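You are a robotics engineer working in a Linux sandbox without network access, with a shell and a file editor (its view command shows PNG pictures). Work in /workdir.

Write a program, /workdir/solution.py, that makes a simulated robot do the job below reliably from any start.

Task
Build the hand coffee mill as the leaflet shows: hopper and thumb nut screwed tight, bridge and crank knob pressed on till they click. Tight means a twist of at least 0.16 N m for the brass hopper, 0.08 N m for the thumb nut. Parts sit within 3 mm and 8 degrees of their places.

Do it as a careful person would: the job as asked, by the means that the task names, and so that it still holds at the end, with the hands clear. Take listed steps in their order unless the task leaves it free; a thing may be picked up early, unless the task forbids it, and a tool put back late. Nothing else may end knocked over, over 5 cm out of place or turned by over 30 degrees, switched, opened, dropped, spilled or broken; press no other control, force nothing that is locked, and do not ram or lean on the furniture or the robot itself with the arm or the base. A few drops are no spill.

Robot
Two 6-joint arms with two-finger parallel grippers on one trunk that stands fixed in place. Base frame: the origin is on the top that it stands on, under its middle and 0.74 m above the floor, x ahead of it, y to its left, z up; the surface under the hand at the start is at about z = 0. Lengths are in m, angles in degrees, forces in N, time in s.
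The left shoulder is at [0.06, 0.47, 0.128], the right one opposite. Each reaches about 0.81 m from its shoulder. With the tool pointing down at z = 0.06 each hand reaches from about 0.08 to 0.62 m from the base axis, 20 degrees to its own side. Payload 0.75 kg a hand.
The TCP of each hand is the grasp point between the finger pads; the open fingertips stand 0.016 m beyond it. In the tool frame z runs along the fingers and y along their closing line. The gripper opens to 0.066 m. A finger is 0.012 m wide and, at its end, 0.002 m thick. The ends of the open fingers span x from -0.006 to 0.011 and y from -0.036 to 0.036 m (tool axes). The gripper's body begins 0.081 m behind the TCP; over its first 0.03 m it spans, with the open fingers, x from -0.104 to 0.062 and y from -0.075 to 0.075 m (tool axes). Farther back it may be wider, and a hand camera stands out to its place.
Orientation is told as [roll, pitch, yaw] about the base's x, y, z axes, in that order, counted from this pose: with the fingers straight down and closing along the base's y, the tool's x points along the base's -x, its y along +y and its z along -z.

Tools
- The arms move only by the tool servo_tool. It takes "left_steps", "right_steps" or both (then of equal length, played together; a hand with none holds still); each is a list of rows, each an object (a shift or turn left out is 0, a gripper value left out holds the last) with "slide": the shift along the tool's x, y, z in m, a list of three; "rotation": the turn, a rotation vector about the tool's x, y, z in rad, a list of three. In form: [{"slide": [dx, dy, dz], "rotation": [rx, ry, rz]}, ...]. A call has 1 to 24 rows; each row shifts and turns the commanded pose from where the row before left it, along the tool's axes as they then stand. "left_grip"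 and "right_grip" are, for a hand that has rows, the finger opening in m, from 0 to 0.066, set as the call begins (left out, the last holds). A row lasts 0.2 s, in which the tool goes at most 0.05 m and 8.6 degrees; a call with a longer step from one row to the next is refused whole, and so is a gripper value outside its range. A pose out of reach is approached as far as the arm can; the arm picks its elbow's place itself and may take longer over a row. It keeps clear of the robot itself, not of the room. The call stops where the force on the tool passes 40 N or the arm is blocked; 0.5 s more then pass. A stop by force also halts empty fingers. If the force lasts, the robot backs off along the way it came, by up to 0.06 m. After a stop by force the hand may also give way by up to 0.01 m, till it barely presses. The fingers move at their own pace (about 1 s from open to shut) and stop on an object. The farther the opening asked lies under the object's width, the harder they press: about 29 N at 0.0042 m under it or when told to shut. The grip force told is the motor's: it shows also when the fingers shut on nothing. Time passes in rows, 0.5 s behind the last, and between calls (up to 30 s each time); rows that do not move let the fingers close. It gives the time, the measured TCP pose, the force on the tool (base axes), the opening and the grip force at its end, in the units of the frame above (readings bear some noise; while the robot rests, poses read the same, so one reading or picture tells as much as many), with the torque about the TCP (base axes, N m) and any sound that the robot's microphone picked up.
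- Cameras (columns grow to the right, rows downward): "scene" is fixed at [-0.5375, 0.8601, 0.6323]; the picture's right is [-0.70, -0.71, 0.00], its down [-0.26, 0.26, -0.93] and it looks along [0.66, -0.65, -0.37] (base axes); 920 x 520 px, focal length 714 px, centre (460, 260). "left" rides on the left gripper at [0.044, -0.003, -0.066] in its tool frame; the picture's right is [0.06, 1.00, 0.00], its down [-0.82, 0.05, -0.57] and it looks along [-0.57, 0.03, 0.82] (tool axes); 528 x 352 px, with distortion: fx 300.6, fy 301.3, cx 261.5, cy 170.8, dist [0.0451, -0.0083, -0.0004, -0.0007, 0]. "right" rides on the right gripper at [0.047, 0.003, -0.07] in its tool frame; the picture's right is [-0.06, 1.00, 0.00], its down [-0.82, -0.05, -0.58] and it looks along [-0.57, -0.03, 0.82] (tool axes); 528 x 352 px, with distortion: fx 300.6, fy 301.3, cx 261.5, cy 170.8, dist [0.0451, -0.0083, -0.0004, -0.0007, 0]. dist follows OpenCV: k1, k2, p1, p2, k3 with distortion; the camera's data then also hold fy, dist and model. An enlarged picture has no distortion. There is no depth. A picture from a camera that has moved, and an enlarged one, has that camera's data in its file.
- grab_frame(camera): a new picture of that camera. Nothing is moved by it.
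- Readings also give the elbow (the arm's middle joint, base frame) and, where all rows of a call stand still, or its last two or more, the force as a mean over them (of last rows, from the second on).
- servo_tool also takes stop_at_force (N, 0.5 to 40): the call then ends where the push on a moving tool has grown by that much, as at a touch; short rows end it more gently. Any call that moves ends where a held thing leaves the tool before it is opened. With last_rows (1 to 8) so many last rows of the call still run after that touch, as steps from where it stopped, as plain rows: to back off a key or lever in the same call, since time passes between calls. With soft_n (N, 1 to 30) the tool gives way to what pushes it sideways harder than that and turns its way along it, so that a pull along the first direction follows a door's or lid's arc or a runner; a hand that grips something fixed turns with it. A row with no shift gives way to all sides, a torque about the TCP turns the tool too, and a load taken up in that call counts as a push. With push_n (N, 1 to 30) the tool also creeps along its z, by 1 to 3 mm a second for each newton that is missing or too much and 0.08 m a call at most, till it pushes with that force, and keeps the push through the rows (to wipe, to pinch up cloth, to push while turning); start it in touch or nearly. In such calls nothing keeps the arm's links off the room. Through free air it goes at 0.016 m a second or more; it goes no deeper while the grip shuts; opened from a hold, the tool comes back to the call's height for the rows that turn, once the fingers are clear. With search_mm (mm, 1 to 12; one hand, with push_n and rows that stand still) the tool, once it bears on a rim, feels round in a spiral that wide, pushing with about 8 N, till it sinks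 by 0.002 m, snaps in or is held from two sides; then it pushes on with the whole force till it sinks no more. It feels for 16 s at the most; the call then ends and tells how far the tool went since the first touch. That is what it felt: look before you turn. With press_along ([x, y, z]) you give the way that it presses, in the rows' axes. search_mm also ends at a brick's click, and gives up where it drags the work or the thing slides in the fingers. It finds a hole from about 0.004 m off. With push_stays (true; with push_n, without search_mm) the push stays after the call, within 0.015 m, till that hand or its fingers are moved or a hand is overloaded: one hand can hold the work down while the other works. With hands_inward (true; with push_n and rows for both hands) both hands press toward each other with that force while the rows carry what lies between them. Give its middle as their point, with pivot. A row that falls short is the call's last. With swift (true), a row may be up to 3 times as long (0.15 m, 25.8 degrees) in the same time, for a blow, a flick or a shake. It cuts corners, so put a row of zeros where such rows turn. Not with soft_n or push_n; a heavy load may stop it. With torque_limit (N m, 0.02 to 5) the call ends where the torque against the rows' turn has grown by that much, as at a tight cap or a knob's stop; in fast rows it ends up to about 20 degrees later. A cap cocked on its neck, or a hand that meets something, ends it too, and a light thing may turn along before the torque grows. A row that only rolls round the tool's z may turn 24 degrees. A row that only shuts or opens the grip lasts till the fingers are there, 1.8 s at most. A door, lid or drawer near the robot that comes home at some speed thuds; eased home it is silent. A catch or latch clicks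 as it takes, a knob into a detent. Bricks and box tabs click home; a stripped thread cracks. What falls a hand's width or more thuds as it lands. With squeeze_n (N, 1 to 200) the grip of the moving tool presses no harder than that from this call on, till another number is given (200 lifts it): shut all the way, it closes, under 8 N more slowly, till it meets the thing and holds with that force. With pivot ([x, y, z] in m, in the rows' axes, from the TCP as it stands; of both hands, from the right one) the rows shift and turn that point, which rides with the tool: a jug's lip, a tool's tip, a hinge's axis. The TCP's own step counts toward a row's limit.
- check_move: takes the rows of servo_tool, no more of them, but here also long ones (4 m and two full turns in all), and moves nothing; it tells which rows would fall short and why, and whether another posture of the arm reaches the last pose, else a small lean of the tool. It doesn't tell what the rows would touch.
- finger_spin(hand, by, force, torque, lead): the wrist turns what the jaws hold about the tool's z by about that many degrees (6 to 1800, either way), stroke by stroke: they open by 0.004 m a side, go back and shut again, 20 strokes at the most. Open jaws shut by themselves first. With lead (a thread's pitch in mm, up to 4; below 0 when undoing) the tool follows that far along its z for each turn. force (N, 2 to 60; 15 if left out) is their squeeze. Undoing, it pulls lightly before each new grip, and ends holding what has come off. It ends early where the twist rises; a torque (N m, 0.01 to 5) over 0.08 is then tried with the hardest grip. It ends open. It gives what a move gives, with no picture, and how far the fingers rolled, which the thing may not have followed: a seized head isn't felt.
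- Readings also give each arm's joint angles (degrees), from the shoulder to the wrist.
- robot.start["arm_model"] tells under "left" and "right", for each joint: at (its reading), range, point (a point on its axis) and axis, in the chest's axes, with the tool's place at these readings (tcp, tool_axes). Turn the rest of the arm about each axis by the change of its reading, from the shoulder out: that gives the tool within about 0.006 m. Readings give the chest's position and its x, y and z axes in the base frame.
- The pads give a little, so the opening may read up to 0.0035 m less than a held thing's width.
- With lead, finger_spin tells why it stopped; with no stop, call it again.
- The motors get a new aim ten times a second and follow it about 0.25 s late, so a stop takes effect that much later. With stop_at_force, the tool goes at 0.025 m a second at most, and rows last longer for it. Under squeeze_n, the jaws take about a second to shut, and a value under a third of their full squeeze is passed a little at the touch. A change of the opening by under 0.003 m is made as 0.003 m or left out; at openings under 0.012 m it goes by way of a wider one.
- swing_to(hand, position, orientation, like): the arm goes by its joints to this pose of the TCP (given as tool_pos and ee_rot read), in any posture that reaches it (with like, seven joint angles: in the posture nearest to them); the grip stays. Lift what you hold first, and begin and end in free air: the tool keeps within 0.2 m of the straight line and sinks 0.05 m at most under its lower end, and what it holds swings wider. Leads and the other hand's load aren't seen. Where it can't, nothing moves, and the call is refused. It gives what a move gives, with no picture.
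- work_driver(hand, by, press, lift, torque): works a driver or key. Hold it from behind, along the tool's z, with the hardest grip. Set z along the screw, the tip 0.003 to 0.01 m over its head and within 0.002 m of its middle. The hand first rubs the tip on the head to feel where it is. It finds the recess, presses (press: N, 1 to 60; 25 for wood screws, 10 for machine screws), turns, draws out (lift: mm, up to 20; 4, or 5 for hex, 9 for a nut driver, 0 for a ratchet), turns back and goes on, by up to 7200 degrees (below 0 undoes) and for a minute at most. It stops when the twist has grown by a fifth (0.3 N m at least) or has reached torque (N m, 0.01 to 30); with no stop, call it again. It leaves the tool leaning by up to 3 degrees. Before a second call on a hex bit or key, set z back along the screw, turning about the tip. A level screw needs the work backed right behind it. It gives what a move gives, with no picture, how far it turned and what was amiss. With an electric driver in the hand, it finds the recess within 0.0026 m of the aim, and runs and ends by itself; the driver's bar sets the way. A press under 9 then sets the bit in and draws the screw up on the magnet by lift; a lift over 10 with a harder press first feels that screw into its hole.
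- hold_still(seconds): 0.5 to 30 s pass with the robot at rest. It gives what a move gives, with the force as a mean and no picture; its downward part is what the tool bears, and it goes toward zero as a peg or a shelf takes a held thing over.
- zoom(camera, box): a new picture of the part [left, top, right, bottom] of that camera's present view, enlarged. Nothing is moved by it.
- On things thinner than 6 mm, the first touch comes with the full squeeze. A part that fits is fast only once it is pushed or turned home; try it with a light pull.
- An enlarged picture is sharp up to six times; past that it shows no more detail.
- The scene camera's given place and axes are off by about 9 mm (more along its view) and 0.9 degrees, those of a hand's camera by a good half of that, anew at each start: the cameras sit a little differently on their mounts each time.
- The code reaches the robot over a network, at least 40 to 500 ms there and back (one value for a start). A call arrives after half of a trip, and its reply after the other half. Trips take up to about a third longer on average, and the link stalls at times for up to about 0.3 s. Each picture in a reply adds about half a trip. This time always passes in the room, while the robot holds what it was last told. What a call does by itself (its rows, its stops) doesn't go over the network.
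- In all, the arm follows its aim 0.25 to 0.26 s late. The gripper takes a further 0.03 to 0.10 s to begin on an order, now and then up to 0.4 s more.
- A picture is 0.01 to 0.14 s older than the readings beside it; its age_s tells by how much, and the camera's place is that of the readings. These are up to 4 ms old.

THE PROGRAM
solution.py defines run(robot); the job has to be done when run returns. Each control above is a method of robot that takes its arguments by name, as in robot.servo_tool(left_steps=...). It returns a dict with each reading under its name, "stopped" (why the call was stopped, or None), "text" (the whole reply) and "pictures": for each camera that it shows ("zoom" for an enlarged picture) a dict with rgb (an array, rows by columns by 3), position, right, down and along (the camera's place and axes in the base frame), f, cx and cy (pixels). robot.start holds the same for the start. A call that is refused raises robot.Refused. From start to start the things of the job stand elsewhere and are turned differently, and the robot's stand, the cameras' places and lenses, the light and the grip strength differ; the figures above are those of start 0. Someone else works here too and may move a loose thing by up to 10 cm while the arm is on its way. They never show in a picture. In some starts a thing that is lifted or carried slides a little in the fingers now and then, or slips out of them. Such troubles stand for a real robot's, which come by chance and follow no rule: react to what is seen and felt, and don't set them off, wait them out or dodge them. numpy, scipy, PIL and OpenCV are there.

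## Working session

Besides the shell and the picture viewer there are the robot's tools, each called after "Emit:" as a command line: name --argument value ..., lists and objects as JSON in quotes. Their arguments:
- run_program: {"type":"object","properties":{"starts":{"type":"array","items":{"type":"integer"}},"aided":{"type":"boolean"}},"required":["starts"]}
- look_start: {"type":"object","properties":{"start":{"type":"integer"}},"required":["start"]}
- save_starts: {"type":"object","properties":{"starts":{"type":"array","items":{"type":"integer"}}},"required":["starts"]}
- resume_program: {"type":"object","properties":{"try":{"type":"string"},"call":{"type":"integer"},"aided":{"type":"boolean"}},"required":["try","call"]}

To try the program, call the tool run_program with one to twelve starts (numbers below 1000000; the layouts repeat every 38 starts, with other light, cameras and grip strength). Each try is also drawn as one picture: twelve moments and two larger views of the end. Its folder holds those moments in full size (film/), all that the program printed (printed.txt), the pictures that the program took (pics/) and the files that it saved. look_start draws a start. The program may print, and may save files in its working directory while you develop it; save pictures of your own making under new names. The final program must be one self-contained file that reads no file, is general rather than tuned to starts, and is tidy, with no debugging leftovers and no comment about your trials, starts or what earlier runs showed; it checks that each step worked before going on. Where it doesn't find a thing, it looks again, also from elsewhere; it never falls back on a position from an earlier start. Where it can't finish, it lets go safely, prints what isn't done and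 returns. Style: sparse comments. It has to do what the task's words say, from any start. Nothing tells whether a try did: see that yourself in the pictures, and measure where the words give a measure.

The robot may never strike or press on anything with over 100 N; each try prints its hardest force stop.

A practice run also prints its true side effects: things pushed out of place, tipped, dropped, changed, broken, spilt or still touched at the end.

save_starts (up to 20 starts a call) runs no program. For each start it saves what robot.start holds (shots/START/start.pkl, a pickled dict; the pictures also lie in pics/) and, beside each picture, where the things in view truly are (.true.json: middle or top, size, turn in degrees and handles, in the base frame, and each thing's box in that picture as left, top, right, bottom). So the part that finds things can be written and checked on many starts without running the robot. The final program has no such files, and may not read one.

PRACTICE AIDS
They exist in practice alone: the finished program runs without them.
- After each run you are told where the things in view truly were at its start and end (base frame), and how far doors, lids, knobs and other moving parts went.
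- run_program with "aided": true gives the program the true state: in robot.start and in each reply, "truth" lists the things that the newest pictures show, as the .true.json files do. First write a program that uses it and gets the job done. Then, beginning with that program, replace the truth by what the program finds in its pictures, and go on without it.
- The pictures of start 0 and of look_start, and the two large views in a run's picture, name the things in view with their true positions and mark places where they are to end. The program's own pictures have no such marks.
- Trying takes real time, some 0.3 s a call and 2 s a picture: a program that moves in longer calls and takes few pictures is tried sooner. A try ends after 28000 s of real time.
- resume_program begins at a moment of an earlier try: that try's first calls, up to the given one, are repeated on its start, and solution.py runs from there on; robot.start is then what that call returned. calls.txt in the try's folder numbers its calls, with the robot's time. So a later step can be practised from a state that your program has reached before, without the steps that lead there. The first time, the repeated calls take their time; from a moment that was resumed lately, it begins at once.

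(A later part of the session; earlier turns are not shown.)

Emit:
run_program --starts '[38,39,43,44,58,65,71,62,54,63,45,47]' --aided true

```text
start 38: the program ran to its end; ended at 2422 s after 1055 calls; force stops 1, the hardest at 41 N; side effects: mill crank is still touched; picture: runs/042_start38/film.png
truly, at the start (base frame, m): mill case middle [0.451, -0.039, 0.045], turned 0.0 degrees; grounds drawer middle [0.138, 0.158, 0.02], turned 17.0 degrees; ball bearing middle [0.251, 0.319, 0.013], turned -165.0 degrees; spindle middle [0.445, 0.345, 0.074], turned -90.0 degrees; cone burr middle [0.337, 0.302, 0.019], turned -173.0 degrees; ring burr middle [0.513, 0.279, 0.019], turned 57.0 degrees; hopper lid middle [0.302, -0.317, 0.015], turned 101.0 degrees; spacer middle [0.116, -0.31, 0.004], turned -56.0 degrees; crank middle [0.362, -0.243, 0.024], turned 168.0 degrees; brass hopper middle [0.462, 0.177, 0.04], turned -147.0 degrees; bearing bridge middle [0.146, -0.218, 0.007], turned -60.0 degrees; thumb nut middle [0.456, -0.146, 0.012], turned 2.0 degrees; crank knob middle [0.458, -0.212, 0.025], turned -98.0 degrees; burr board middle [0.36, 0.26, 0.017], turned -90.0 degrees; crank board middle [0.36, -0.29, 0.008], turned -90.0 degrees; mill leaflet middle [0.63, -0.275, 0.133], turned -90.0 degrees
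truly, at the end (base frame, m): mill case middle [0.189, 0.005, 0.045], turned 91.0 degrees; spindle middle [0.188, 0.005, 0.124], turned -141.0 degrees; cone burr middle [0.188, 0.006, 0.096], turned 137.0 degrees; ring burr middle [0.189, 0.005, 0.093], turned 9.0 degrees; hopper lid middle [0.189, 0.005, 0.156], turned 73.0 degrees; spacer middle [0.188, 0.005, 0.165], turned -66.0 degrees; crank middle [0.298, -0.392, 0.251], turned -163.0 degrees; brass hopper middle [0.189, 0.005, 0.111], turned 156.0 degrees; bearing bridge middle [0.189, 0.005, 0.143], turned 11.0 degrees; thumb nut middle [0.456, -0.146, 0.012], turned 2.0 degrees; crank knob middle [0.458, -0.212, 0.025], turned -98.0 degrees; crank board middle [0.36, -0.29, 0.008], turned -90.0 degrees; burr board middle [0.36, 0.26, 0.017], turned -90.0 degrees; mill leaflet middle [0.63, -0.275, 0.133], turned -90.0 degrees
Trouble: the left arm stopped in row 3 (left hand): the force on the tool passed its limit at 41 N (the readings are from after the stop).
Trouble: a pose is out of reach of the left arm.
Trouble: the crank does not go on.
Trouble: there is no place to put the crank down.
Trouble: the crank cannot be gripped where it lies.
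Trouble: the left arm has no place to look from.
Trouble: the left arm has no place to look from.
Not done from the crank

start 39: the program ran to its end; ended at 1590 s after 708 calls; force stops 1, the hardest at 40 N; side effects: mill spindle is still touched; picture: runs/042_start39/film.png
truly, at the start (base frame, m): mill case middle [0.367, -0.009, 0.045], turned 19.0 degrees; grounds drawer middle [0.227, 0.387, 0.029], turned -144.0 degrees; ball bearing middle [0.195, 0.183, 0.01], turned -125.0 degrees; ball bearing middle [0.206, 0.276, 0.01], turned -82.0 degrees; spindle middle [0.448, 0.348, 0.074], turned -98.0 degrees; cone burr middle [0.45, 0.137, 0.019], turned -33.0 degrees; ring burr middle [0.321, 0.191, 0.022], turned -98.0 degrees; hopper lid middle [0.189, -0.393, 0.015], turned 115.0 degrees; spacer middle [0.106, -0.17, 0.004], turned -67.0 degrees; crank middle [0.329, -0.312, 0.026], turned -90.0 degrees; brass hopper middle [0.348, 0.276, 0.04], turned -9.0 degrees; bearing bridge middle [0.248, -0.18, 0.016], turned 6.0 degrees; thumb nut middle [0.454, -0.381, 0.017], turned -169.0 degrees; crank knob middle [0.451, -0.253, 0.025], turned 90.0 degrees; crank board middle [0.322, -0.291, 0.008], turned -89.0 degrees; burr board middle [0.353, 0.275, 0.017], turned -98.0 degrees
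truly, at the end (base frame, m): mill case middle [0.2, 0.007, 0.045], turned 87.0 degrees; ball bearing middle [0.332, 0.392, 0.211], turned -127.0 degrees; ball bearing middle [0.206, 0.276, 0.01], turned -82.0 degrees; spindle middle [0.337, 0.39, 0.254], turned -97.0 degrees; cone burr middle [0.45, 0.137, 0.019], turned -33.0 degrees; ring burr middle [0.321, 0.191, 0.022], turned -98.0 degrees; hopper lid middle [0.189, -0.393, 0.015], turned 115.0 degrees; spacer middle [0.106, -0.17, 0.004], turned -67.0 degrees; crank middle [0.329, -0.312, 0.026], turned -90.0 degrees; brass hopper middle [0.348, 0.276, 0.04], turned -9.0 degrees; bearing bridge middle [0.248, -0.18, 0.016], turned 6.0 degrees; thumb nut middle [0.454, -0.381, 0.017], turned -169.0 degrees; crank knob middle [0.451, -0.253, 0.025], turned 90.0 degrees; crank board middle [0.322, -0.291, 0.008], turned -89.0 degrees; burr board middle [0.353, 0.275, 0.017], turned -98.0 degrees; mill leaflet middle [0.58, -0.275, 0.133], turned -90.0 degrees
Trouble: the left arm stopped in row 3 (left hand): the force on the tool passed its limit at 40 N (the readings are from after the stop).
Trouble: there is no place to put the spindle down.
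Trouble: the spindle is not to be found.
Trouble: the spindle cannot be gripped where it lies.
Trouble: the spindle is not to be found.
Trouble: there is no place to put the spindle down.
Not done from the spindle

start 43: the program ran to its end; ended at 622 s after 293 calls; force stops 0; side effects: none; picture: runs/042_start43/film.png
truly, at the start (base frame, m): mill case middle [0.315, 0.017, 0.045], turned -172.0 degrees; grounds drawer middle [0.234, 0.354, 0.029], turned -12.0 degrees; ball bearing middle [0.191, 0.25, 0.004], turned 157.0 degrees; ball bearing middle [0.268, 0.125, 0.01], turned 17.0 degrees; spindle middle [0.445, 0.345, 0.074], turned -90.0 degrees; cone burr middle [0.332, 0.343, 0.019], turned -173.0 degrees; ring burr middle [0.481, 0.268, 0.022], turned -146.0 degrees; hopper lid middle [0.229, -0.394, 0.014], turned 110.0 degrees; spacer middle [0.264, -0.206, 0.013], turned -164.0 degrees; crank middle [0.388, -0.408, 0.022], turned 70.0 degrees; brass hopper middle [0.512, 0.377, 0.036], turned -8.0 degrees; bearing bridge middle [0.154, -0.23, 0.007], turned 69.0 degrees; thumb nut middle [0.414, -0.288, 0.017], turned -129.0 degrees; crank knob middle [0.466, -0.449, 0.014], turned -6.0 degrees; crank board middle [0.373, -0.287, 0.008], turned -91.0 degrees; burr board middle [0.36, 0.26, 0.017], turned -90.0 degrees
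truly, at the end (base frame, m): mill case middle [0.144, -0.005, 0.045], turned 89.0 degrees; grounds drawer middle [0.161, -0.006, 0.034], turned 89.0 degrees; ball bearing middle [0.191, 0.25, 0.004], turned 157.0 degrees; ball bearing middle [0.268, 0.125, 0.01], turned 17.0 degrees; spindle middle [0.445, 0.345, 0.074], turned -90.0 degrees; cone burr middle [0.332, 0.343, 0.019], turned -173.0 degrees; ring burr middle [0.481, 0.268, 0.022], turned -146.0 degrees; hopper lid middle [0.229, -0.394, 0.014], turned 110.0 degrees; spacer middle [0.264, -0.206, 0.013], turned -164.0 degrees; crank middle [0.388, -0.408, 0.022], turned 70.0 degrees; brass hopper middle [0.512, 0.377, 0.036], turned -8.0 degrees; bearing bridge middle [0.154, -0.23, 0.007], turned 69.0 degrees; thumb nut middle [0.414, -0.288, 0.017], turned -129.0 degrees; crank knob middle [0.466, -0.449, 0.014], turned -6.0 degrees; crank board middle [0.373, -0.287, 0.008], turned -91.0 degrees; burr board middle [0.36, 0.26, 0.017], turned -90.0 degrees
Trouble: the mill was not where it had been.
Trouble: the mill was not where it had been.
Trouble: the mill was not where it had been.
Trouble: the mill was not where it had been.
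Not done from the drawer

start 44: the program ran to its end; ended at 2045 s after 1010 calls; force stops 0; side effects: none; picture: runs/042_start44/film.png
truly, at the start (base frame, m): mill case middle [0.384, -0.001, 0.045], turned -82.0 degrees; grounds drawer middle [0.217, 0.331, 0.028], turned 28.0 degrees; ball bearing middle [0.274, 0.177, 0.013], turned 150.0 degrees; ball bearing middle [0.141, 0.121, 0.004], turned -152.0 degrees; spindle middle [0.45, 0.34, 0.074], turned -91.0 degrees; cone burr middle [0.512, 0.174, 0.016], turned -109.0 degrees; ring burr middle [0.337, 0.374, 0.022], turned -159.0 degrees; hopper lid middle [0.209, -0.302, 0.012], turned 39.0 degrees; spacer middle [0.299, -0.268, 0.013], turned 93.0 degrees; crank middle [0.408, -0.272, 0.027], turned 143.0 degrees; brass hopper middle [0.337, 0.264, 0.04], turned -171.0 degrees; bearing bridge middle [0.284, -0.191, 0.016], turned -77.0 degrees; thumb nut middle [0.517, -0.247, 0.012], turned 89.0 degrees; crank knob middle [0.333, -0.376, 0.025], turned 89.0 degrees; crank board middle [0.36, -0.29, 0.008], turned -90.0 degrees; burr board middle [0.364, 0.256, 0.017], turned -91.0 degrees
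truly, at the end (base frame, m): mill case middle [0.189, 0.002, 0.045], turned 90.0 degrees; spindle middle [0.189, 0.002, 0.124], turned -154.0 degrees; cone burr middle [0.189, 0.002, 0.096], turned -148.0 degrees; ring burr middle [0.189, 0.001, 0.093], turned 129.0 degrees; hopper lid middle [0.188, 0.001, 0.156], turned -32.0 degrees; spacer middle [0.189, 0.001, 0.166], turned 131.0 degrees; crank middle [0.191, 0.041, 0.179], turned 86.0 degrees; brass hopper middle [0.189, 0.002, 0.111], turned 169.0 degrees; bearing bridge middle [0.189, 0.002, 0.144], turned 11.0 degrees; thumb nut middle [0.248, -0.197, 0.021], turned -75.0 degrees; crank knob middle [0.333, -0.376, 0.025], turned 89.0 degrees; crank board middle [0.36, -0.29, 0.008], turned -90.0 degrees; burr board middle [0.364, 0.256, 0.017], turned -91.0 degrees; mill leaflet middle [0.63, -0.278, 0.133], turned -90.0 degrees
truly, parts that move: tasting box lid flap turns from 90 (shut) to 0 (open) degrees: 0 at the start, 0 to 0 on the way, 0 at the end
Trouble: the right arm stopped in row 13 (right hand): the held thing left the tool.
Trouble: the left arm stopped in row 6 (left hand): the held thing left the tool.
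Trouble: the thumb nut is not to be found.
Trouble: the left arm has no free way.
Trouble: the left arm has no free way.
Trouble: the left arm has no free way.
Not done from the thumb nut

start 58: the program ran to its end; ended at 1940 s after 1005 calls; force stops 2, the hardest at 41 N; side effects: mill crank is still touched; picture: runs/042_start58/film.png
truly, at the start (base frame, m): mill case middle [0.401, -0.013, 0.045], turned -140.0 degrees; grounds drawer middle [0.218, 0.147, 0.027], turned -41.0 degrees; ball bearing middle [0.133, 0.276, 0.004], turned -166.0 degrees; ball bearing middle [0.208, 0.4, 0.004], turned 99.0 degrees; spindle middle [0.467, 0.35, 0.074], turned -93.0 degrees; cone burr middle [0.432, 0.31, 0.019], turned 87.0 degrees; ring burr middle [0.506, 0.286, 0.022], turned -136.0 degrees; hopper lid middle [0.136, -0.21, 0.006], turned 13.0 degrees; spacer middle [0.306, -0.239, 0.013], turned -2.0 degrees; crank middle [0.392, -0.158, 0.008], turned -1.0 degrees; brass hopper middle [0.482, 0.187, 0.04], turned 40.0 degrees; bearing bridge middle [0.179, -0.334, 0.007], turned -164.0 degrees; thumb nut middle [0.448, -0.402, 0.017], turned 158.0 degrees; crank knob middle [0.453, -0.327, 0.025], turned 92.0 degrees; burr board middle [0.378, 0.269, 0.017], turned -93.0 degrees; crank board middle [0.365, -0.314, 0.008], turned -90.0 degrees
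truly, at the end (base frame, m): mill case middle [0.196, 0.002, 0.045], turned 89.0 degrees; grounds drawer middle [0.212, 0.002, 0.034], turned 89.0 degrees; spindle middle [0.196, 0.002, 0.124], turned -143.0 degrees; ring burr middle [0.195, 0.002, 0.093], turned 176.0 degrees; hopper lid middle [0.196, 0.002, 0.156], turned -58.0 degrees; spacer middle [0.196, 0.002, 0.165], turned 28.0 degrees; crank middle [0.307, -0.398, 0.24], turned -162.0 degrees; brass hopper middle [0.196, 0.002, 0.111], turned 0.0 degrees; bearing bridge middle [0.196, 0.002, 0.143], turned -80.0 degrees; thumb nut middle [0.448, -0.402, 0.017], turned 158.0 degrees; crank knob middle [0.453, -0.327, 0.025], turned 92.0 degrees; crank board middle [0.365, -0.314, 0.008], turned -90.0 degrees; burr board middle [0.378, 0.269, 0.017], turned -93.0 degrees; mill leaflet middle [0.63, -0.275, 0.133], turned -90.0 degrees
Trouble: the left arm stopped in row 3 (left hand): the force on the tool passed its limit at 41 N (the readings are from after the stop).
Trouble: the left arm stopped in row 5 (left hand): the force on the tool passed its limit at 40 N (the readings are from after the stop).
Trouble: the crank does not go on.
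Trouble: there is no place to put the crank down.
Trouble: the left arm has no place to look from.
Trouble: the left arm has no place to look from.
Trouble: the left arm has no place to look from.
Not done from the crank

start 65: the program ran to its end; ended at 542 s after 230 calls; force stops 0; side effects: none; picture: runs/042_start65/film.png
truly, at the start (base frame, m): mill case middle [0.338, 0.008, 0.045], turned 158.0 degrees; grounds drawer middle [0.262, 0.258, 0.029], turned 37.0 degrees; ball bearing middle [0.179, 0.159, 0.004], turned -118.0 degrees; ball bearing middle [0.284, 0.168, 0.013], turned -105.0 degrees; spindle middle [0.46, 0.376, 0.074], turned -91.0 degrees; cone burr middle [0.325, 0.387, 0.019], turned 163.0 degrees; ring burr middle [0.456, 0.187, 0.022], turned 60.0 degrees; hopper lid middle [0.134, -0.292, 0.006], turned 17.0 degrees; spacer middle [0.212, -0.434, 0.009], turned -47.0 degrees; crank middle [0.4, -0.389, 0.022], turned 85.0 degrees; brass hopper middle [0.422, 0.313, 0.04], turned -6.0 degrees; bearing bridge middle [0.245, -0.156, 0.014], turned 89.0 degrees; thumb nut middle [0.326, -0.36, 0.017], turned -128.0 degrees; crank knob middle [0.324, -0.229, 0.025], turned 128.0 degrees; crank board middle [0.361, -0.301, 0.008], turned -92.0 degrees; burr board middle [0.374, 0.292, 0.017], turned -91.0 degrees
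truly, at the end (base frame, m): mill case middle [0.192, 0.0, 0.045], turned 91.0 degrees; grounds drawer middle [0.262, 0.258, 0.029], turned 37.0 degrees; ball bearing middle [0.179, 0.159, 0.004], turned -118.0 degrees; ball bearing middle [0.284, 0.168, 0.013], turned -105.0 degrees; spindle middle [0.46, 0.376, 0.074], turned -91.0 degrees; cone burr middle [0.325, 0.387, 0.019], turned 163.0 degrees; ring burr middle [0.456, 0.187, 0.022], turned 60.0 degrees; hopper lid middle [0.134, -0.292, 0.006], turned 17.0 degrees; spacer middle [0.212, -0.434, 0.009], turned -47.0 degrees; crank middle [0.4, -0.389, 0.022], turned 85.0 degrees; brass hopper middle [0.334, 0.273, 0.04], turned -4.0 degrees; bearing bridge middle [0.245, -0.156, 0.014], turned 89.0 degrees; thumb nut middle [0.326, -0.36, 0.017], turned -128.0 degrees; crank knob middle [0.324, -0.229, 0.025], turned 128.0 degrees; crank board middle [0.361, -0.301, 0.008], turned -92.0 degrees; burr board middle [0.374, 0.292, 0.017], turned -91.0 degrees
Trouble: the drawer cannot be gripped where it lies.
Trouble: the drawer cannot be gripped where it lies.
Trouble: the drawer cannot be gripped where it lies.
Trouble: the drawer cannot be gripped where it lies.
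Not done from the drawer

start 71: the program ran to its end; ended at 2040 s after 961 calls; force stops 0; side effects: none; picture: runs/042_start71/film.png
truly, at the start (base frame, m): mill case middle [0.299, -0.036, 0.045], turned -95.0 degrees; grounds drawer middle [0.264, 0.381, 0.026], turned -105.0 degrees; ball bearing middle [0.26, 0.133, 0.01], turned 179.0 degrees; ball bearing middle [0.148, 0.249, 0.004], turned 5.0 degrees; spindle middle [0.505, 0.325, 0.074], turned -98.0 degrees; cone burr middle [0.459, 0.308, 0.019], turned -150.0 degrees; ring burr middle [0.477, 0.123, 0.022], turned -158.0 degrees; hopper lid middle [0.275, -0.321, 0.015], turned -28.0 degrees; spacer middle [0.212, -0.382, 0.008], turned -64.0 degrees; crank middle [0.428, -0.425, 0.022], turned -96.0 degrees; brass hopper middle [0.435, 0.232, 0.04], turned 86.0 degrees; bearing bridge middle [0.226, -0.2, 0.014], turned 162.0 degrees; thumb nut middle [0.329, -0.412, 0.017], turned -120.0 degrees; crank knob middle [0.492, -0.276, 0.025], turned -114.0 degrees; crank board middle [0.366, -0.297, 0.008], turned -94.0 degrees; burr board middle [0.409, 0.253, 0.017], turned -98.0 degrees
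truly, at the end (base frame, m): mill case middle [0.194, -0.003, 0.045], turned 84.0 degrees; spindle middle [0.194, -0.003, 0.124], turned -161.0 degrees; cone burr middle [0.194, -0.003, 0.096], turned 103.0 degrees; ring burr middle [0.194, -0.003, 0.093], turned 166.0 degrees; hopper lid middle [0.194, -0.003, 0.156], turned -45.0 degrees; spacer middle [0.194, -0.004, 0.166], turned -74.0 degrees; crank middle [0.199, 0.035, 0.181], turned 81.0 degrees; brass hopper middle [0.194, -0.003, 0.111], turned 53.0 degrees; bearing bridge middle [0.194, -0.003, 0.143], turned -148.0 degrees; thumb nut middle [0.194, -0.004, 0.186], turned -62.0 degrees; crank knob middle [0.205, 0.074, 0.191], turned -47.0 degrees; crank board middle [0.366, -0.297, 0.008], turned -94.0 degrees; burr board middle [0.409, 0.248, 0.017], turned -97.0 degrees; mill leaflet middle [0.63, -0.275, 0.133], turned -90.0 degrees
Trouble: the mill was not where it had been.
Trouble: the left arm stopped in row 4 (left hand): the held thing left the tool.
The mill is built. 961 2685

start 62: the program ran to its end; ended at 1450 s after 735 calls; force stops 1, the hardest at 40 N; side effects: none; picture: runs/042_start62/film.png
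truly, at the start (base frame, m): mill case middle [0.423, 0.015, 0.045], turned -49.0 degrees; grounds drawer middle [0.291, 0.302, 0.029], turned -94.0 degrees; ball bearing middle [0.28, 0.151, 0.013], turned -64.0 degrees; ball bearing middle [0.147, 0.12, 0.004], turned 65.0 degrees; spindle middle [0.445, 0.345, 0.074], turned -90.0 degrees; cone burr middle [0.531, 0.263, 0.01], turned 38.0 degrees; ring burr middle [0.364, 0.397, 0.02], turned -42.0 degrees; hopper lid middle [0.092, -0.319, 0.006], turned 112.0 degrees; spacer middle [0.174, -0.332, 0.004], turned -14.0 degrees; crank middle [0.313, -0.164, 0.022], turned -8.0 degrees; brass hopper middle [0.413, 0.266, 0.04], turned 2.0 degrees; bearing bridge middle [0.146, -0.157, 0.007], turned -30.0 degrees; crank knob middle [0.391, -0.319, 0.025], turned 24.0 degrees; burr board middle [0.36, 0.26, 0.017], turned -90.0 degrees; crank board middle [0.36, -0.29, 0.008], turned -90.0 degrees; mill leaflet middle [0.63, -0.275, 0.133], turned -90.0 degrees
truly, at the end (base frame, m): mill case middle [0.192, 0.001, 0.045], turned 96.0 degrees; grounds drawer middle [0.208, 0.003, 0.034], turned 96.0 degrees; ball bearing middle [0.192, 0.002, 0.151], turned -56.0 degrees; spindle middle [0.192, 0.002, 0.124], turned -145.0 degrees; cone burr middle [0.192, 0.001, 0.096], turned 7.0 degrees; ring burr middle [0.192, 0.001, 0.093], turned -138.0 degrees; hopper lid middle [0.192, 0.001, 0.156], turned 37.0 degrees; spacer middle [0.192, 0.002, 0.165], turned 17.0 degrees; crank middle [0.188, 0.041, 0.179], turned 95.0 degrees; brass hopper middle [0.192, 0.001, 0.111], turned -41.0 degrees; bearing bridge middle [0.192, 0.001, 0.143], turned -93.0 degrees; thumb nut middle [0.508, -0.308, 0.013], turned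 55.0 degrees; crank knob middle [0.391, -0.319, 0.025], turned 24.0 degrees; crank board middle [0.36, -0.29, 0.008], turned -90.0 degrees; burr board middle [0.36, 0.26, 0.017], turned -90.0 degrees; mill leaflet middle [0.63, -0.275, 0.133], turned -90.0 degrees
Trouble: the left arm stopped in row 18 (left hand): the held thing left the tool.
Trouble: the left arm stopped in row 4 (left hand): the force on the tool passed its limit at 40 N (the readings are from after the stop).
Trouble: the left arm has no free way.
Trouble: the left arm has no free way.
Trouble: the left arm has no free way.
Trouble: the left arm has no free way.
Not done from the thumb nut

start 54: the program ran to its end; ended at 2068 s after 993 calls; force stops 4, the hardest at 41 N; side effects: mill crank is still touched; picture: runs/042_start54/film.png
truly, at the start (base frame, m): mill case middle [0.413, 0.001, 0.045], turned -80.0 degrees; grounds drawer middle [0.271, 0.392, 0.029], turned -170.0 degrees; ball bearing middle [0.252, 0.217, 0.013], turned 99.0 degrees; ball bearing middle [0.247, 0.119, 0.004], turned 93.0 degrees; spindle middle [0.439, 0.381, 0.074], turned -85.0 degrees; cone burr middle [0.506, 0.349, 0.016], turned 93.0 degrees; ring burr middle [0.36, 0.345, 0.022], turned -177.0 degrees; hopper lid middle [0.22, -0.345, 0.015], turned 14.0 degrees; spacer middle [0.291, -0.235, 0.013], turned -28.0 degrees; crank middle [0.324, -0.215, 0.027], turned -30.0 degrees; brass hopper middle [0.498, 0.24, 0.04], turned 34.0 degrees; bearing bridge middle [0.211, -0.207, 0.014], turned -83.0 degrees; thumb nut middle [0.367, -0.396, 0.017], turned 140.0 degrees; crank knob middle [0.46, -0.245, 0.025], turned 67.0 degrees; burr board middle [0.362, 0.289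, 0.017], turned -85.0 degrees; crank board middle [0.352, -0.321, 0.008], turned -93.0 degrees
truly, at the end (base frame, m): mill case middle [0.195, 0.014, 0.045], turned 92.0 degrees; spindle middle [0.195, 0.013, 0.124], turned -156.0 degrees; ring burr middle [0.195, 0.013, 0.093], turned 138.0 degrees; hopper lid middle [0.195, 0.013, 0.156], turned 124.0 degrees; spacer middle [0.195, 0.013, 0.165], turned 44.0 degrees; crank middle [0.306, -0.395, 0.257], turned -162.0 degrees; brass hopper middle [0.195, 0.014, 0.111], turned -8.0 degrees; bearing bridge middle [0.195, 0.014, 0.143], turned -7.0 degrees; thumb nut middle [0.367, -0.396, 0.017], turned 140.0 degrees; crank knob middle [0.445, -0.33, 0.025], turned 66.0 degrees; crank board middle [0.352, -0.321, 0.008], turned -93.0 degrees; burr board middle [0.362, 0.289, 0.017], turned -85.0 degrees; mill leaflet middle [0.62, -0.303, 0.133], turned -89.0 degrees
Trouble: the left arm stopped in row 4 (left hand): the force on the tool passed its limit at 40 N (the readings are from after the stop).
Trouble: the left arm stopped in row 6 (left hand): the force on the tool passed its limit at 41 N (the readings are from after the stop).
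Trouble: the left arm stopped in row 4 (left hand): the force on the tool passed its limit at 41 N (the readings are from after the stop).
Trouble: the left arm stopped in row 5 (left hand): the force on the tool passed its limit at 41 N (the readings are from after the stop).
Trouble: the crank is held askew.
Trouble: there is no place to put the crank down.
Trouble: the left arm has no place to look from.
Trouble: the left arm has no place to look from.
Trouble: the left arm has no free way.
Not done from the crank

start 63: the program ran to its end; ended at 1897 s after 901 calls; force stops 1, the hardest at 40 N; side effects: none; picture: runs/042_start63/film.png
truly, at the start (base frame, m): mill case middle [0.336, -0.012, 0.045], turned 118.0 degrees; grounds drawer middle [0.194, 0.28, 0.025], turned 84.0 degrees; ball bearing middle [0.238, 0.212, 0.013], turned -29.0 degrees; ball bearing middle [0.305, 0.249, 0.013], turned -13.0 degrees; spindle middle [0.457, 0.333, 0.074], turned -88.0 degrees; cone burr middle [0.369, 0.266, 0.019], turned 77.0 degrees; ring burr middle [0.509, 0.116, 0.02], turned -111.0 degrees; hopper lid middle [0.296, -0.354, 0.015], turned -123.0 degrees; spacer middle [0.242, -0.263, 0.013], turned 134.0 degrees; crank middle [0.372, -0.269, 0.022], turned -169.0 degrees; brass hopper middle [0.37, 0.142, 0.04], turned -138.0 degrees; bearing bridge middle [0.09, -0.208, 0.007], turned -35.0 degrees; thumb nut middle [0.46, -0.327, 0.017], turned 62.0 degrees; crank knob middle [0.403, -0.332, 0.025], turned 176.0 degrees; burr board middle [0.375, 0.245, 0.017], turned -88.0 degrees; crank board middle [0.367, -0.332, 0.008], turned -95.0 degrees
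truly, at the end (base frame, m): mill case middle [0.171, 0.006, 0.045], turned 83.0 degrees; ball bearing middle [0.171, 0.006, 0.151], turned 177.0 degrees; cone burr middle [0.171, 0.006, 0.096], turned -99.0 degrees; ring burr middle [0.171, 0.005, 0.093], turned 123.0 degrees; hopper lid middle [0.171, 0.006, 0.156], turned -147.0 degrees; spacer middle [0.171, 0.006, 0.165], turned 141.0 degrees; crank middle [0.172, 0.046, 0.181], turned 88.0 degrees; brass hopper middle [0.171, 0.006, 0.111], turned -166.0 degrees; bearing bridge middle [0.171, 0.006, 0.143], turned 9.0 degrees; thumb nut middle [0.171, 0.007, 0.186], turned 10.0 degrees; crank knob middle [0.173, 0.086, 0.19], turned -99.0 degrees; crank board middle [0.367, -0.332, 0.008], turned -95.0 degrees; burr board middle [0.375, 0.245, 0.017], turned -88.0 degrees; mill leaflet middle [0.63, -0.275, 0.133], turned -90.0 degrees
Trouble: the mill was not where it had been.
Trouble: the mill was not where it had been.
Trouble: the left arm stopped in row 4 (left hand): the force on the tool passed its limit at 40 N (the readings are from after the stop).
The mill is built. 901 2808

start 45: the program ran to its end; ended at 489 s after 213 calls; force stops 0; side effects: none; picture: runs/042_start45/film.png
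truly, at the start (base frame, m): mill case middle [0.416, -0.017, 0.045], turned 96.0 degrees; grounds drawer middle [0.213, 0.367, 0.028], turned 161.0 degrees; ball bearing middle [0.133, 0.129, 0.004], turned 12.0 degrees; ball bearing middle [0.175, 0.146, 0.004], turned 98.0 degrees; spindle middle [0.445, 0.345, 0.074], turned -90.0 degrees; cone burr middle [0.32, 0.132, 0.019], turned 44.0 degrees; ring burr middle [0.451, 0.164, 0.022], turned -170.0 degrees; hopper lid middle [0.122, -0.221, 0.006], turned -88.0 degrees; spacer middle [0.245, -0.394, 0.013], turned -112.0 degrees; crank middle [0.401, -0.234, 0.026], turned 74.0 degrees; brass hopper middle [0.51, 0.396, 0.036], turned 59.0 degrees; bearing bridge middle [0.298, -0.276, 0.016], turned 140.0 degrees; thumb nut middle [0.387, -0.332, 0.017], turned 18.0 degrees; crank knob middle [0.321, -0.424, 0.025], turned -140.0 degrees; crank board middle [0.366, -0.296, 0.008], turned -89.0 degrees; burr board middle [0.36, 0.26, 0.017], turned -90.0 degrees
truly, at the end (base frame, m): mill case middle [0.195, 0.002, 0.045], turned 85.0 degrees; grounds drawer middle [0.213, 0.367, 0.028], turned 161.0 degrees; ball bearing middle [0.133, 0.129, 0.004], turned 12.0 degrees; ball bearing middle [0.175, 0.146, 0.004], turned 98.0 degrees; spindle middle [0.445, 0.345, 0.074], turned -90.0 degrees; cone burr middle [0.32, 0.132, 0.019], turned 44.0 degrees; ring burr middle [0.451, 0.164, 0.022], turned -170.0 degrees; hopper lid middle [0.122, -0.221, 0.006], turned -88.0 degrees; spacer middle [0.245, -0.394, 0.013], turned -112.0 degrees; crank middle [0.401, -0.234, 0.026], turned 74.0 degrees; brass hopper middle [0.51, 0.396, 0.036], turned 59.0 degrees; bearing bridge middle [0.298, -0.276,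 0.016], turned 140.0 degrees; thumb nut middle [0.387, -0.332, 0.017], turned 18.0 degrees; crank knob middle [0.321, -0.424, 0.025], turned -140.0 degrees; burr board middle [0.36, 0.26, 0.017], turned -90.0 degrees; crank board middle [0.366, -0.296, 0.008], turned -89.0 degrees
Trouble: the left arm fell short.
Trouble: the left arm fell short.
Trouble: the left arm fell short.
Trouble: the left arm fell short.
Not done from the drawer

start 47: the program ran to its end; ended at 2116 s after 980 calls; force stops 0; side effects: mill crank is still touched; picture: runs/042_start47/film.png
truly, at the start (base frame, m): mill case middle [0.331, -0.003, 0.045], turned -42.0 degrees; grounds drawer middle [0.231, 0.337, 0.029], turned 10.0 degrees; ball bearing middle [0.298, 0.245, 0.013], turned 38.0 degrees; ball bearing middle [0.153, 0.28, 0.004], turned -60.0 degrees; spindle middle [0.445, 0.345, 0.074], turned -90.0 degrees; cone burr middle [0.431, 0.14, 0.019], turned -87.0 degrees; ring burr middle [0.39, 0.368, 0.022], turned 33.0 degrees; hopper lid middle [0.227, -0.301, 0.015], turned 18.0 degrees; spacer middle [0.21, -0.374, 0.004], turned 92.0 degrees; crank middle [0.33, -0.368, 0.022], turned 118.0 degrees; brass hopper middle [0.489, 0.262, 0.04], turned 172.0 degrees; bearing bridge middle [0.249, -0.163, 0.016], turned -55.0 degrees; thumb nut middle [0.404, -0.212, 0.017], turned 28.0 degrees; crank knob middle [0.412, -0.136, 0.014], turned -172.0 degrees; burr board middle [0.36, 0.26, 0.017], turned -90.0 degrees; crank board middle [0.36, -0.29, 0.008], turned -90.0 degrees
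truly, at the end (base frame, m): mill case middle [0.197, 0.005, 0.045], turned 97.0 degrees; spindle middle [0.197, 0.004, 0.124], turned -108.0 degrees; cone burr middle [0.197, 0.005, 0.096], turned -92.0 degrees; ring burr middle [0.197, 0.004, 0.093], turned -13.0 degrees; hopper lid middle [0.197, 0.004, 0.156], turned 113.0 degrees; spacer middle [0.197, 0.004, 0.165], turned 168.0 degrees; crank middle [0.323, -0.396, 0.248], turned -162.0 degrees; brass hopper middle [0.197, 0.005, 0.111], turned 127.0 degrees; bearing bridge middle [0.197, 0.005, 0.143], turned 29.0 degrees; thumb nut middle [0.404, -0.212, 0.017], turned 28.0 degrees; crank knob middle [0.412, -0.136, 0.014], turned -172.0 degrees; crank board middle [0.36, -0.29, 0.008], turned -90.0 degrees; burr board middle [0.36, 0.26, 0.017], turned -90.0 degrees; mill leaflet middle [0.63, -0.275, 0.133], turned -90.0 degrees
truly, parts that move: tasting box lid flap turns from 90 (shut) to 0 (open) degrees: 0 at the start, 0 to 0 on the way, 0 at the end
Trouble: a pose is out of reach of the right arm.
Trouble: there is no place to put the crank down.
Trouble: the crank cannot be gripped where it lies.
Trouble: the crank is not to be found.
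Trouble: there is no place to put the crank down.
Trouble: the crank cannot be gripped where it lies.
Not done from the crank
```

```bash
cd /workdir; cat dev/o.sh; for s in 38 58 54 47; do echo "#### $s"; awk '/===== 13/,0' runs/042_start$s/out.txt | cut -c1-140 | head -34 | grep -v "^over" ; done
```

```text
#!/bin/bash
# o.sh RUNFOLDER FROMSTEP TOSTEP [grep -v pattern]
awk -v a=$2 -v b=$3 '/^=====/{s=$2} s>=a&&s<=b' /workdir/runs/$1/out.txt | grep -v "${4:-^$}" | awk '{ if ($0 ~ /^ / || $0 ~ /^(at grip|gap|over|gate|down|push|pressed|drawer|slide)/) printf " |%s", $0; else printf "\n%s", $0 } END {print ""}' | sed 's/  */ /g; s/-0\.0\([] ]\)/0\1/g' | cut -c1-${W:-900}
#### 38
===== 13 the crank call 704 t 1511
 see#706 crank 0.73  
 see#708 crank 0.70  
examined crank 0.70 0.53 2 crank [367.5 -243.1 21.2] 28.3
grip crank 8.4 (0.00 0.022 [44.3 30.3 82.6 -16.4 90.9 58.4])
 see#710 crank 0.81 89 [-1.9 0.8 -1.8 -0.4 1.6 -1.5]
at grip [-0.41 0.34 -0.32]
gap 10.9
 held#720 crank 0.88 42 [-2.6 2.2 2.0 1.2 4.5 -2.4]
 see#723 mill 0.77 208 [-1.7 0.9 -0.1 -0.0 0.3 -0.1]
 held#724 crank 0.88 42 [0.03 0.82 0.74 -0.08 -0.11 -0.09]
 built#725 spindle 0.00  [0.00 0.00 0.00 0.00 0.00 0.00]
gate 0.189 0 3.3
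 see#735 mill 0.76 205 [0.51 0.10 -0.26 0.14 -0.12 -0.19]
 held#736 crank 0.91 42 [-0.1 0.5 2.4 -5.8 -0.3 -0.3]
 built#737 spindle 0.00  [0.00 0.00 0.00 0.00 0.00 0.00]
gate 0.189 1 4.2
gate 0.189 2 3.5
gate 0.189 3 3.5
gate 0.189 4 3.3
gate 0.189 5 2.75
 see#774 mill 0.76 224 [-0.03 0.39 -0.02 0.06 -0.06 0.20]
 held#775 crank 0.92 42 [0.1 -0.0 2.5 -4.8 -0.1 0.0]
 built#776 spindle 0.00  [0.00 0.00 0.00 0.00 0.00 0.00]
gate 0.189 6 2.41
!! 782 Trouble: the crank does not go on.
!! 783 Trouble: there is no place to put the crank down.
#### 58
===== 13 the crank call 692 t 1373
 see#694 crank 0.79  
 see#696 crank 0.71  
examined crank 0.71 0.40 2 crank [394.3 -158.7 11.2] 94.4
grip crank inf False
grip crank 143.7 (90.0 0.020 [40.0 36.9 70.8 0.9 79.4 -50.1])
 see#698 crank 0.68 125 [0.2 0.6 2.3 -2.4 0.7 0.2]
at grip [0.25 0.50 -0.40]
gap 6.6
 held#705 crank 0.75 85 [-0.09 -0.23 -0.26 0.10 -0.05 -0.05]
grip crank inf False
grip crank inf False
grip crank 52.2 (35.0 0.020 [102.1 24.1 116.2 -48.5 78.1 140.2])
grip crank 55.0 (35.0 0.020 [110.5 8.5 145.0 -77.0 57.0 144.7])
grip crank inf False
grip crank 74.5 (55.0 0.020 [48.2 -13.2 153.7 60.1 38.1 70.0])
grip crank 52.6 (35.0 0.020 [29.6 15.7 132.2 49.8 76.4 -152.8])
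grip crank 51.5 (35.0 0.020 [41.5 30.2 104.5 28.2 97.2 -159.4])
grip crank 58.5 (45.0 0.020 [56.8 34.4 89.9 7.7 102.6 4.4])
grip crank inf False
grip crank inf False
grip crank inf False
grip crank 53.0 (35.0 0.020 [125.9 15.2 132.9 -62.1 65.9 141.7])
grip crank 73.8 (55.0 0.020 [111.1 -10.8 151.4 -60.1 27.2 -85.8])
grip crank inf False
grip crank 55.1 (35.0 0.020 [44.1 8.4 145.3 62.4 67.2 -153.2])
grip crank 51.9 (35.0 0.020 [52.8 23.9 116.7 36.6 88.3 -155.7])
grip crank inf False
 see#712 crank 0.77  
 see#714 crank 0.73  
examined crank 0.73 0.43 2 crank [163.4 -185.3 8.5] 92.8
grip crank inf False
grip crank 73.9 (55.0 0.020 [44.1 19.1 113.7 24.9 81.8 20.4])
 see#716 crank 0.69 159 [2.0 0.7 4.1 1.3 -3.4 -1.1]
#### 54
===== 13 the crank call 765 t 1676
 see#767 crank 0.80  
 see#769 crank 0.72  
examined crank 0.72 0.41 2 crank [325.3 -215.2 24.0] 8.3
grip crank 10.8 (0.00 0.022 [50.7 12.4 106.0 -5.2 67.5 -93.2])
 see#772 crank 0.90 100 [-0.53 -1.19 -0.06 -1.17 -0.34 0.81]
at grip [-0.70 -0.88 0.41]
gap 10.7
 held#780 crank 0.84 44 [1.3 -0.3 3.3 -3.2 -5.7 0.3]
!! 780 Trouble: the crank is held askew.
!! 780 Trouble: there is no place to put the crank down.
try crank 0.33 [384.9 -229.9 20.8]
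examined crank 0.095
try crank 0.33 [695.4 -107.1 26.7]
 see#841 crank 0.26  
!! 841 Trouble: the left arm has no place to look from.
try crank 0.35 [389.6 -245.8 6.5]
examined crank 0.108
try crank 0.33 [696.9 -110.2 25.5]
 see#904 crank 0.25  
!! 904 Trouble: the left arm has no place to look from.
try crank 0.33 [390.1 -245.8 8.0]
examined crank 0.124
try crank 0.32 [219.5 86.7 31.3]
 see#971 crank 0.73  
 see#973 crank 0.49  
examined crank 0.36
!! 989 Trouble: the left arm has no free way.
TRUE case [195.0 14.0] y92 t0 z0..90 | spindle [0.00 -1.00] y-156 t0 z59..188 | burr [0.00 -1.00] y138 t0 z80..106 | lid [0.00 -1.00] y124 t
!! 991 Not done from the crank
#### 47
===== 13 the crank call 603 t 1173
 see#605 crank 0.84  
 see#607 crank 0.75  
examined crank 0.75 0.50 2 crank [318.4 -371.9 23.2] 0.96
grip crank 16.3 (0.00 0.022 [18.1 -4.8 129.4 -2.0 51.6 82.2])
 see#609 crank 0.88 79 [0.5 0.5 1.3 0.0 -0.0 0.9]
at grip [-0.22 0.25 0.39]
gap 10.6
 held#619 crank 0.91 45 [-1.3 2.6 4.0 4.5 2.4 -0.8]
 see#622 mill 0.72 234 [-0.13 1.09 -0.04 -0.28 0.16 -0.27]
 held#623 crank 0.92 44 [0.07 0.78 0.78 0.26 -0.11 0.02]
 built#624 spindle 0.00  [0.00 0.00 0.00 0.00 0.00 0.00]
gate 0.189 0 1.71
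 see#634 mill 0.78 239 [0.32 0.67 -0.26 -0.10 -0.23 0.10]
 held#635 crank 0.91 43 [0.1 0.7 3.7 -7.7 -0.7 0.2]
 built#636 spindle 0.00  [0.00 0.00 0.00 0.00 0.00 0.00]
gate 0.189 1 3.6
gate 0.189 2 -6.7
gate 0.178 0 3.4
gate 0.178 1 2.93
!! 655 Trouble: a pose is out of reach of the right arm.
!! 656 Trouble: there is no place to put the crank down.
try crank 0.32 [242.3 -150.8 15.2]
examined crank 0.146
try crank 0.32 [131.6 7.9 17.6]
 see#691 crank 0.25  
examined crank 0.105
try crank 0.37 [448.9 -414.7 16.2]
 see#703 crank 0.180  
```

```bash
cd /workdir/dev; python3 notes.py 042_start38 -n 710 720 724 725 736 775 -s 0.8 -c 3; cp /tmp/a.png /tmp/b.png; python3 notes.py 042_start47 -n 609 619 623 624 635 636 -s 0.8 -c 3; python3 - <<'E'
import cv2,numpy as np
cv2.imwrite('/tmp/a.png',np.vstack([cv2.imread('/tmp/b.png'),cv2.imread('/tmp/a.png')]))
E
grep -v "^over" ../runs/042_start58/out.txt | awk '/#716/,/!!/' | cut -c1-120 | head -40; for s in 44 71 62 63; do echo "## $s"; awk '/===== 13/,/===== 14/' ../runs/042_start$s/out.txt | grep -E "^grip|held|built|gate" | cut -c1-120; done
```

```text
6
6
 see#716 crank 0.69 159 [2.0 0.7 4.1 1.3 -3.4 -1.1]
at grip [0.10 -0.03 -0.07]
gap 6.2
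 held#722 crank 0.73 136 [0.6 -0.1 -1.2 2.4 1.6 -0.2]
 see#731 crank 0.73  
 see#733 crank 0.74  
examined crank 0.74 0.40 2 crank [161.4 -181.8 15.7] 0.58
grip crank 7.0 (0.00 0.022 [68.8 4.3 120.8 2.3 57.1 11.2])
 see#735 crank 0.88 91 [0.1 0.5 1.7 -0.0 0.0 -0.8]
at grip [0.06 -1.05 0.41]
gap 10.9
 held#743 crank 0.85 48 [-0.53 -0.39 1.25 -0.41 0.02 -0.49]
 see#746 mill 0.74 250 [1.06 -0.70 -0.37 -0.17 -0.18 -0.68]
 held#747 crank 0.83 46 [-0.2 2.0 2.2 6.2 -0.2 0.1]
 built#748 spindle 0.74 10 [-0.13 0.13 -0.00 -0.07 0.25 -0.00]
gate 0.189 0 2.72
 see#757 mill 0.75 223 [0.41 -0.32 0.16 0.01 -0.02 0.21]
 held#758 crank 0.88 44 [0.1 1.5 1.9 -2.2 0.1 -0.1]
 built#759 spindle 0.00  [0.00 0.00 0.00 0.00 0.00 0.00]
gate 0.189 1 4.7
gate 0.189 2 4.0
gate 0.189 3 3.6
gate 0.189 4 3.3
gate 0.189 5 2.79
 see#795 mill 0.76 225 [-0.01 0.54 -0.20 0.03 0.01 0.02]
 held#796 crank 0.93 44 [0.0 0.4 2.7 -5.7 0.1 0.0]
 built#797 spindle 0.00  [0.00 0.00 0.00 0.00 0.00 0.00]
gate 0.189 6 4.8
!! 803 Trouble: the crank does not go on.
## 44
grip crank 7.9 (0.00 0.022 [24.4 20.3 93.9 6.2 73.1 -118.9])
 held#688 crank 0.70 147 [-0.21 0.19 -0.68 -0.13 0.75 -0.36]
 held#692 crank 0.63 150 [-0.3 -0.1 -0.3 -1.2 1.9 0.3]
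 built#693 spindle 0.67 48 [0.28 -0.26 0.04 -0.05 -0.33 -0.00]
gate 0.189 0 -8.0
gate 0.178 0 -0.87
gate 0.178 1 -0.72
gate 0.178 2 -7.5
## 71
grip crank 7.1 (0.00 0.022 [10.7 8.8 112.4 -3.2 55.6 110.4])
 held#753 crank 0.71 148 [0.02 0.58 0.30 -0.11 -0.13 -0.21]
 held#757 crank 0.73 148 [0.12 0.10 -0.15 0.68 -0.31 0.05]
 built#758 spindle 0.70 49 [-0.28 -0.84 -0.00 -0.37 -0.07 0.00]
gate 0.189 0 -4.0
gate 0.178 0 -4.2
## 62
grip crank 8.1 (0.00 0.022 [54.2 14.2 104.8 -4.8 61.3 63.0])
 held#669 crank 0.71 147 [0.03 -0.24 0.25 -0.51 0.32 0.02]
 held#673 crank 0.70 145 [-0.07 -0.05 -0.41 -1.14 0.54 -0.03]
 built#674 spindle 0.65 36 [0.99 0.54 0.03 0.03 -0.25 -0.00]
gate 0.189 0 -3.9
gate 0.178 0 -3.3
gate 0.178 1 -1.18
gate 0.178 2 -2.21
gate 0.178 3 -1.30
gate 0.178 4 -3.5
## 63
grip crank 10.6 (0.00 0.022 [31.3 11.2 108.1 2.3 59.1 -160.0])
 held#655 crank 0.67 150 [1.25 0.06 -0.61 0.25 -0.50 -0.43]
 held#659 crank 0.71 149 [0.12 0.07 -0.05 0.66 -0.38 0.09]
 built#660 spindle 0.75 18 [-0.72 0.45 0.03 0.07 0.31 0.00]
gate 0.189 0 -6.0
gate 0.178 0 0.077
gate 0.178 1 -4.3
```

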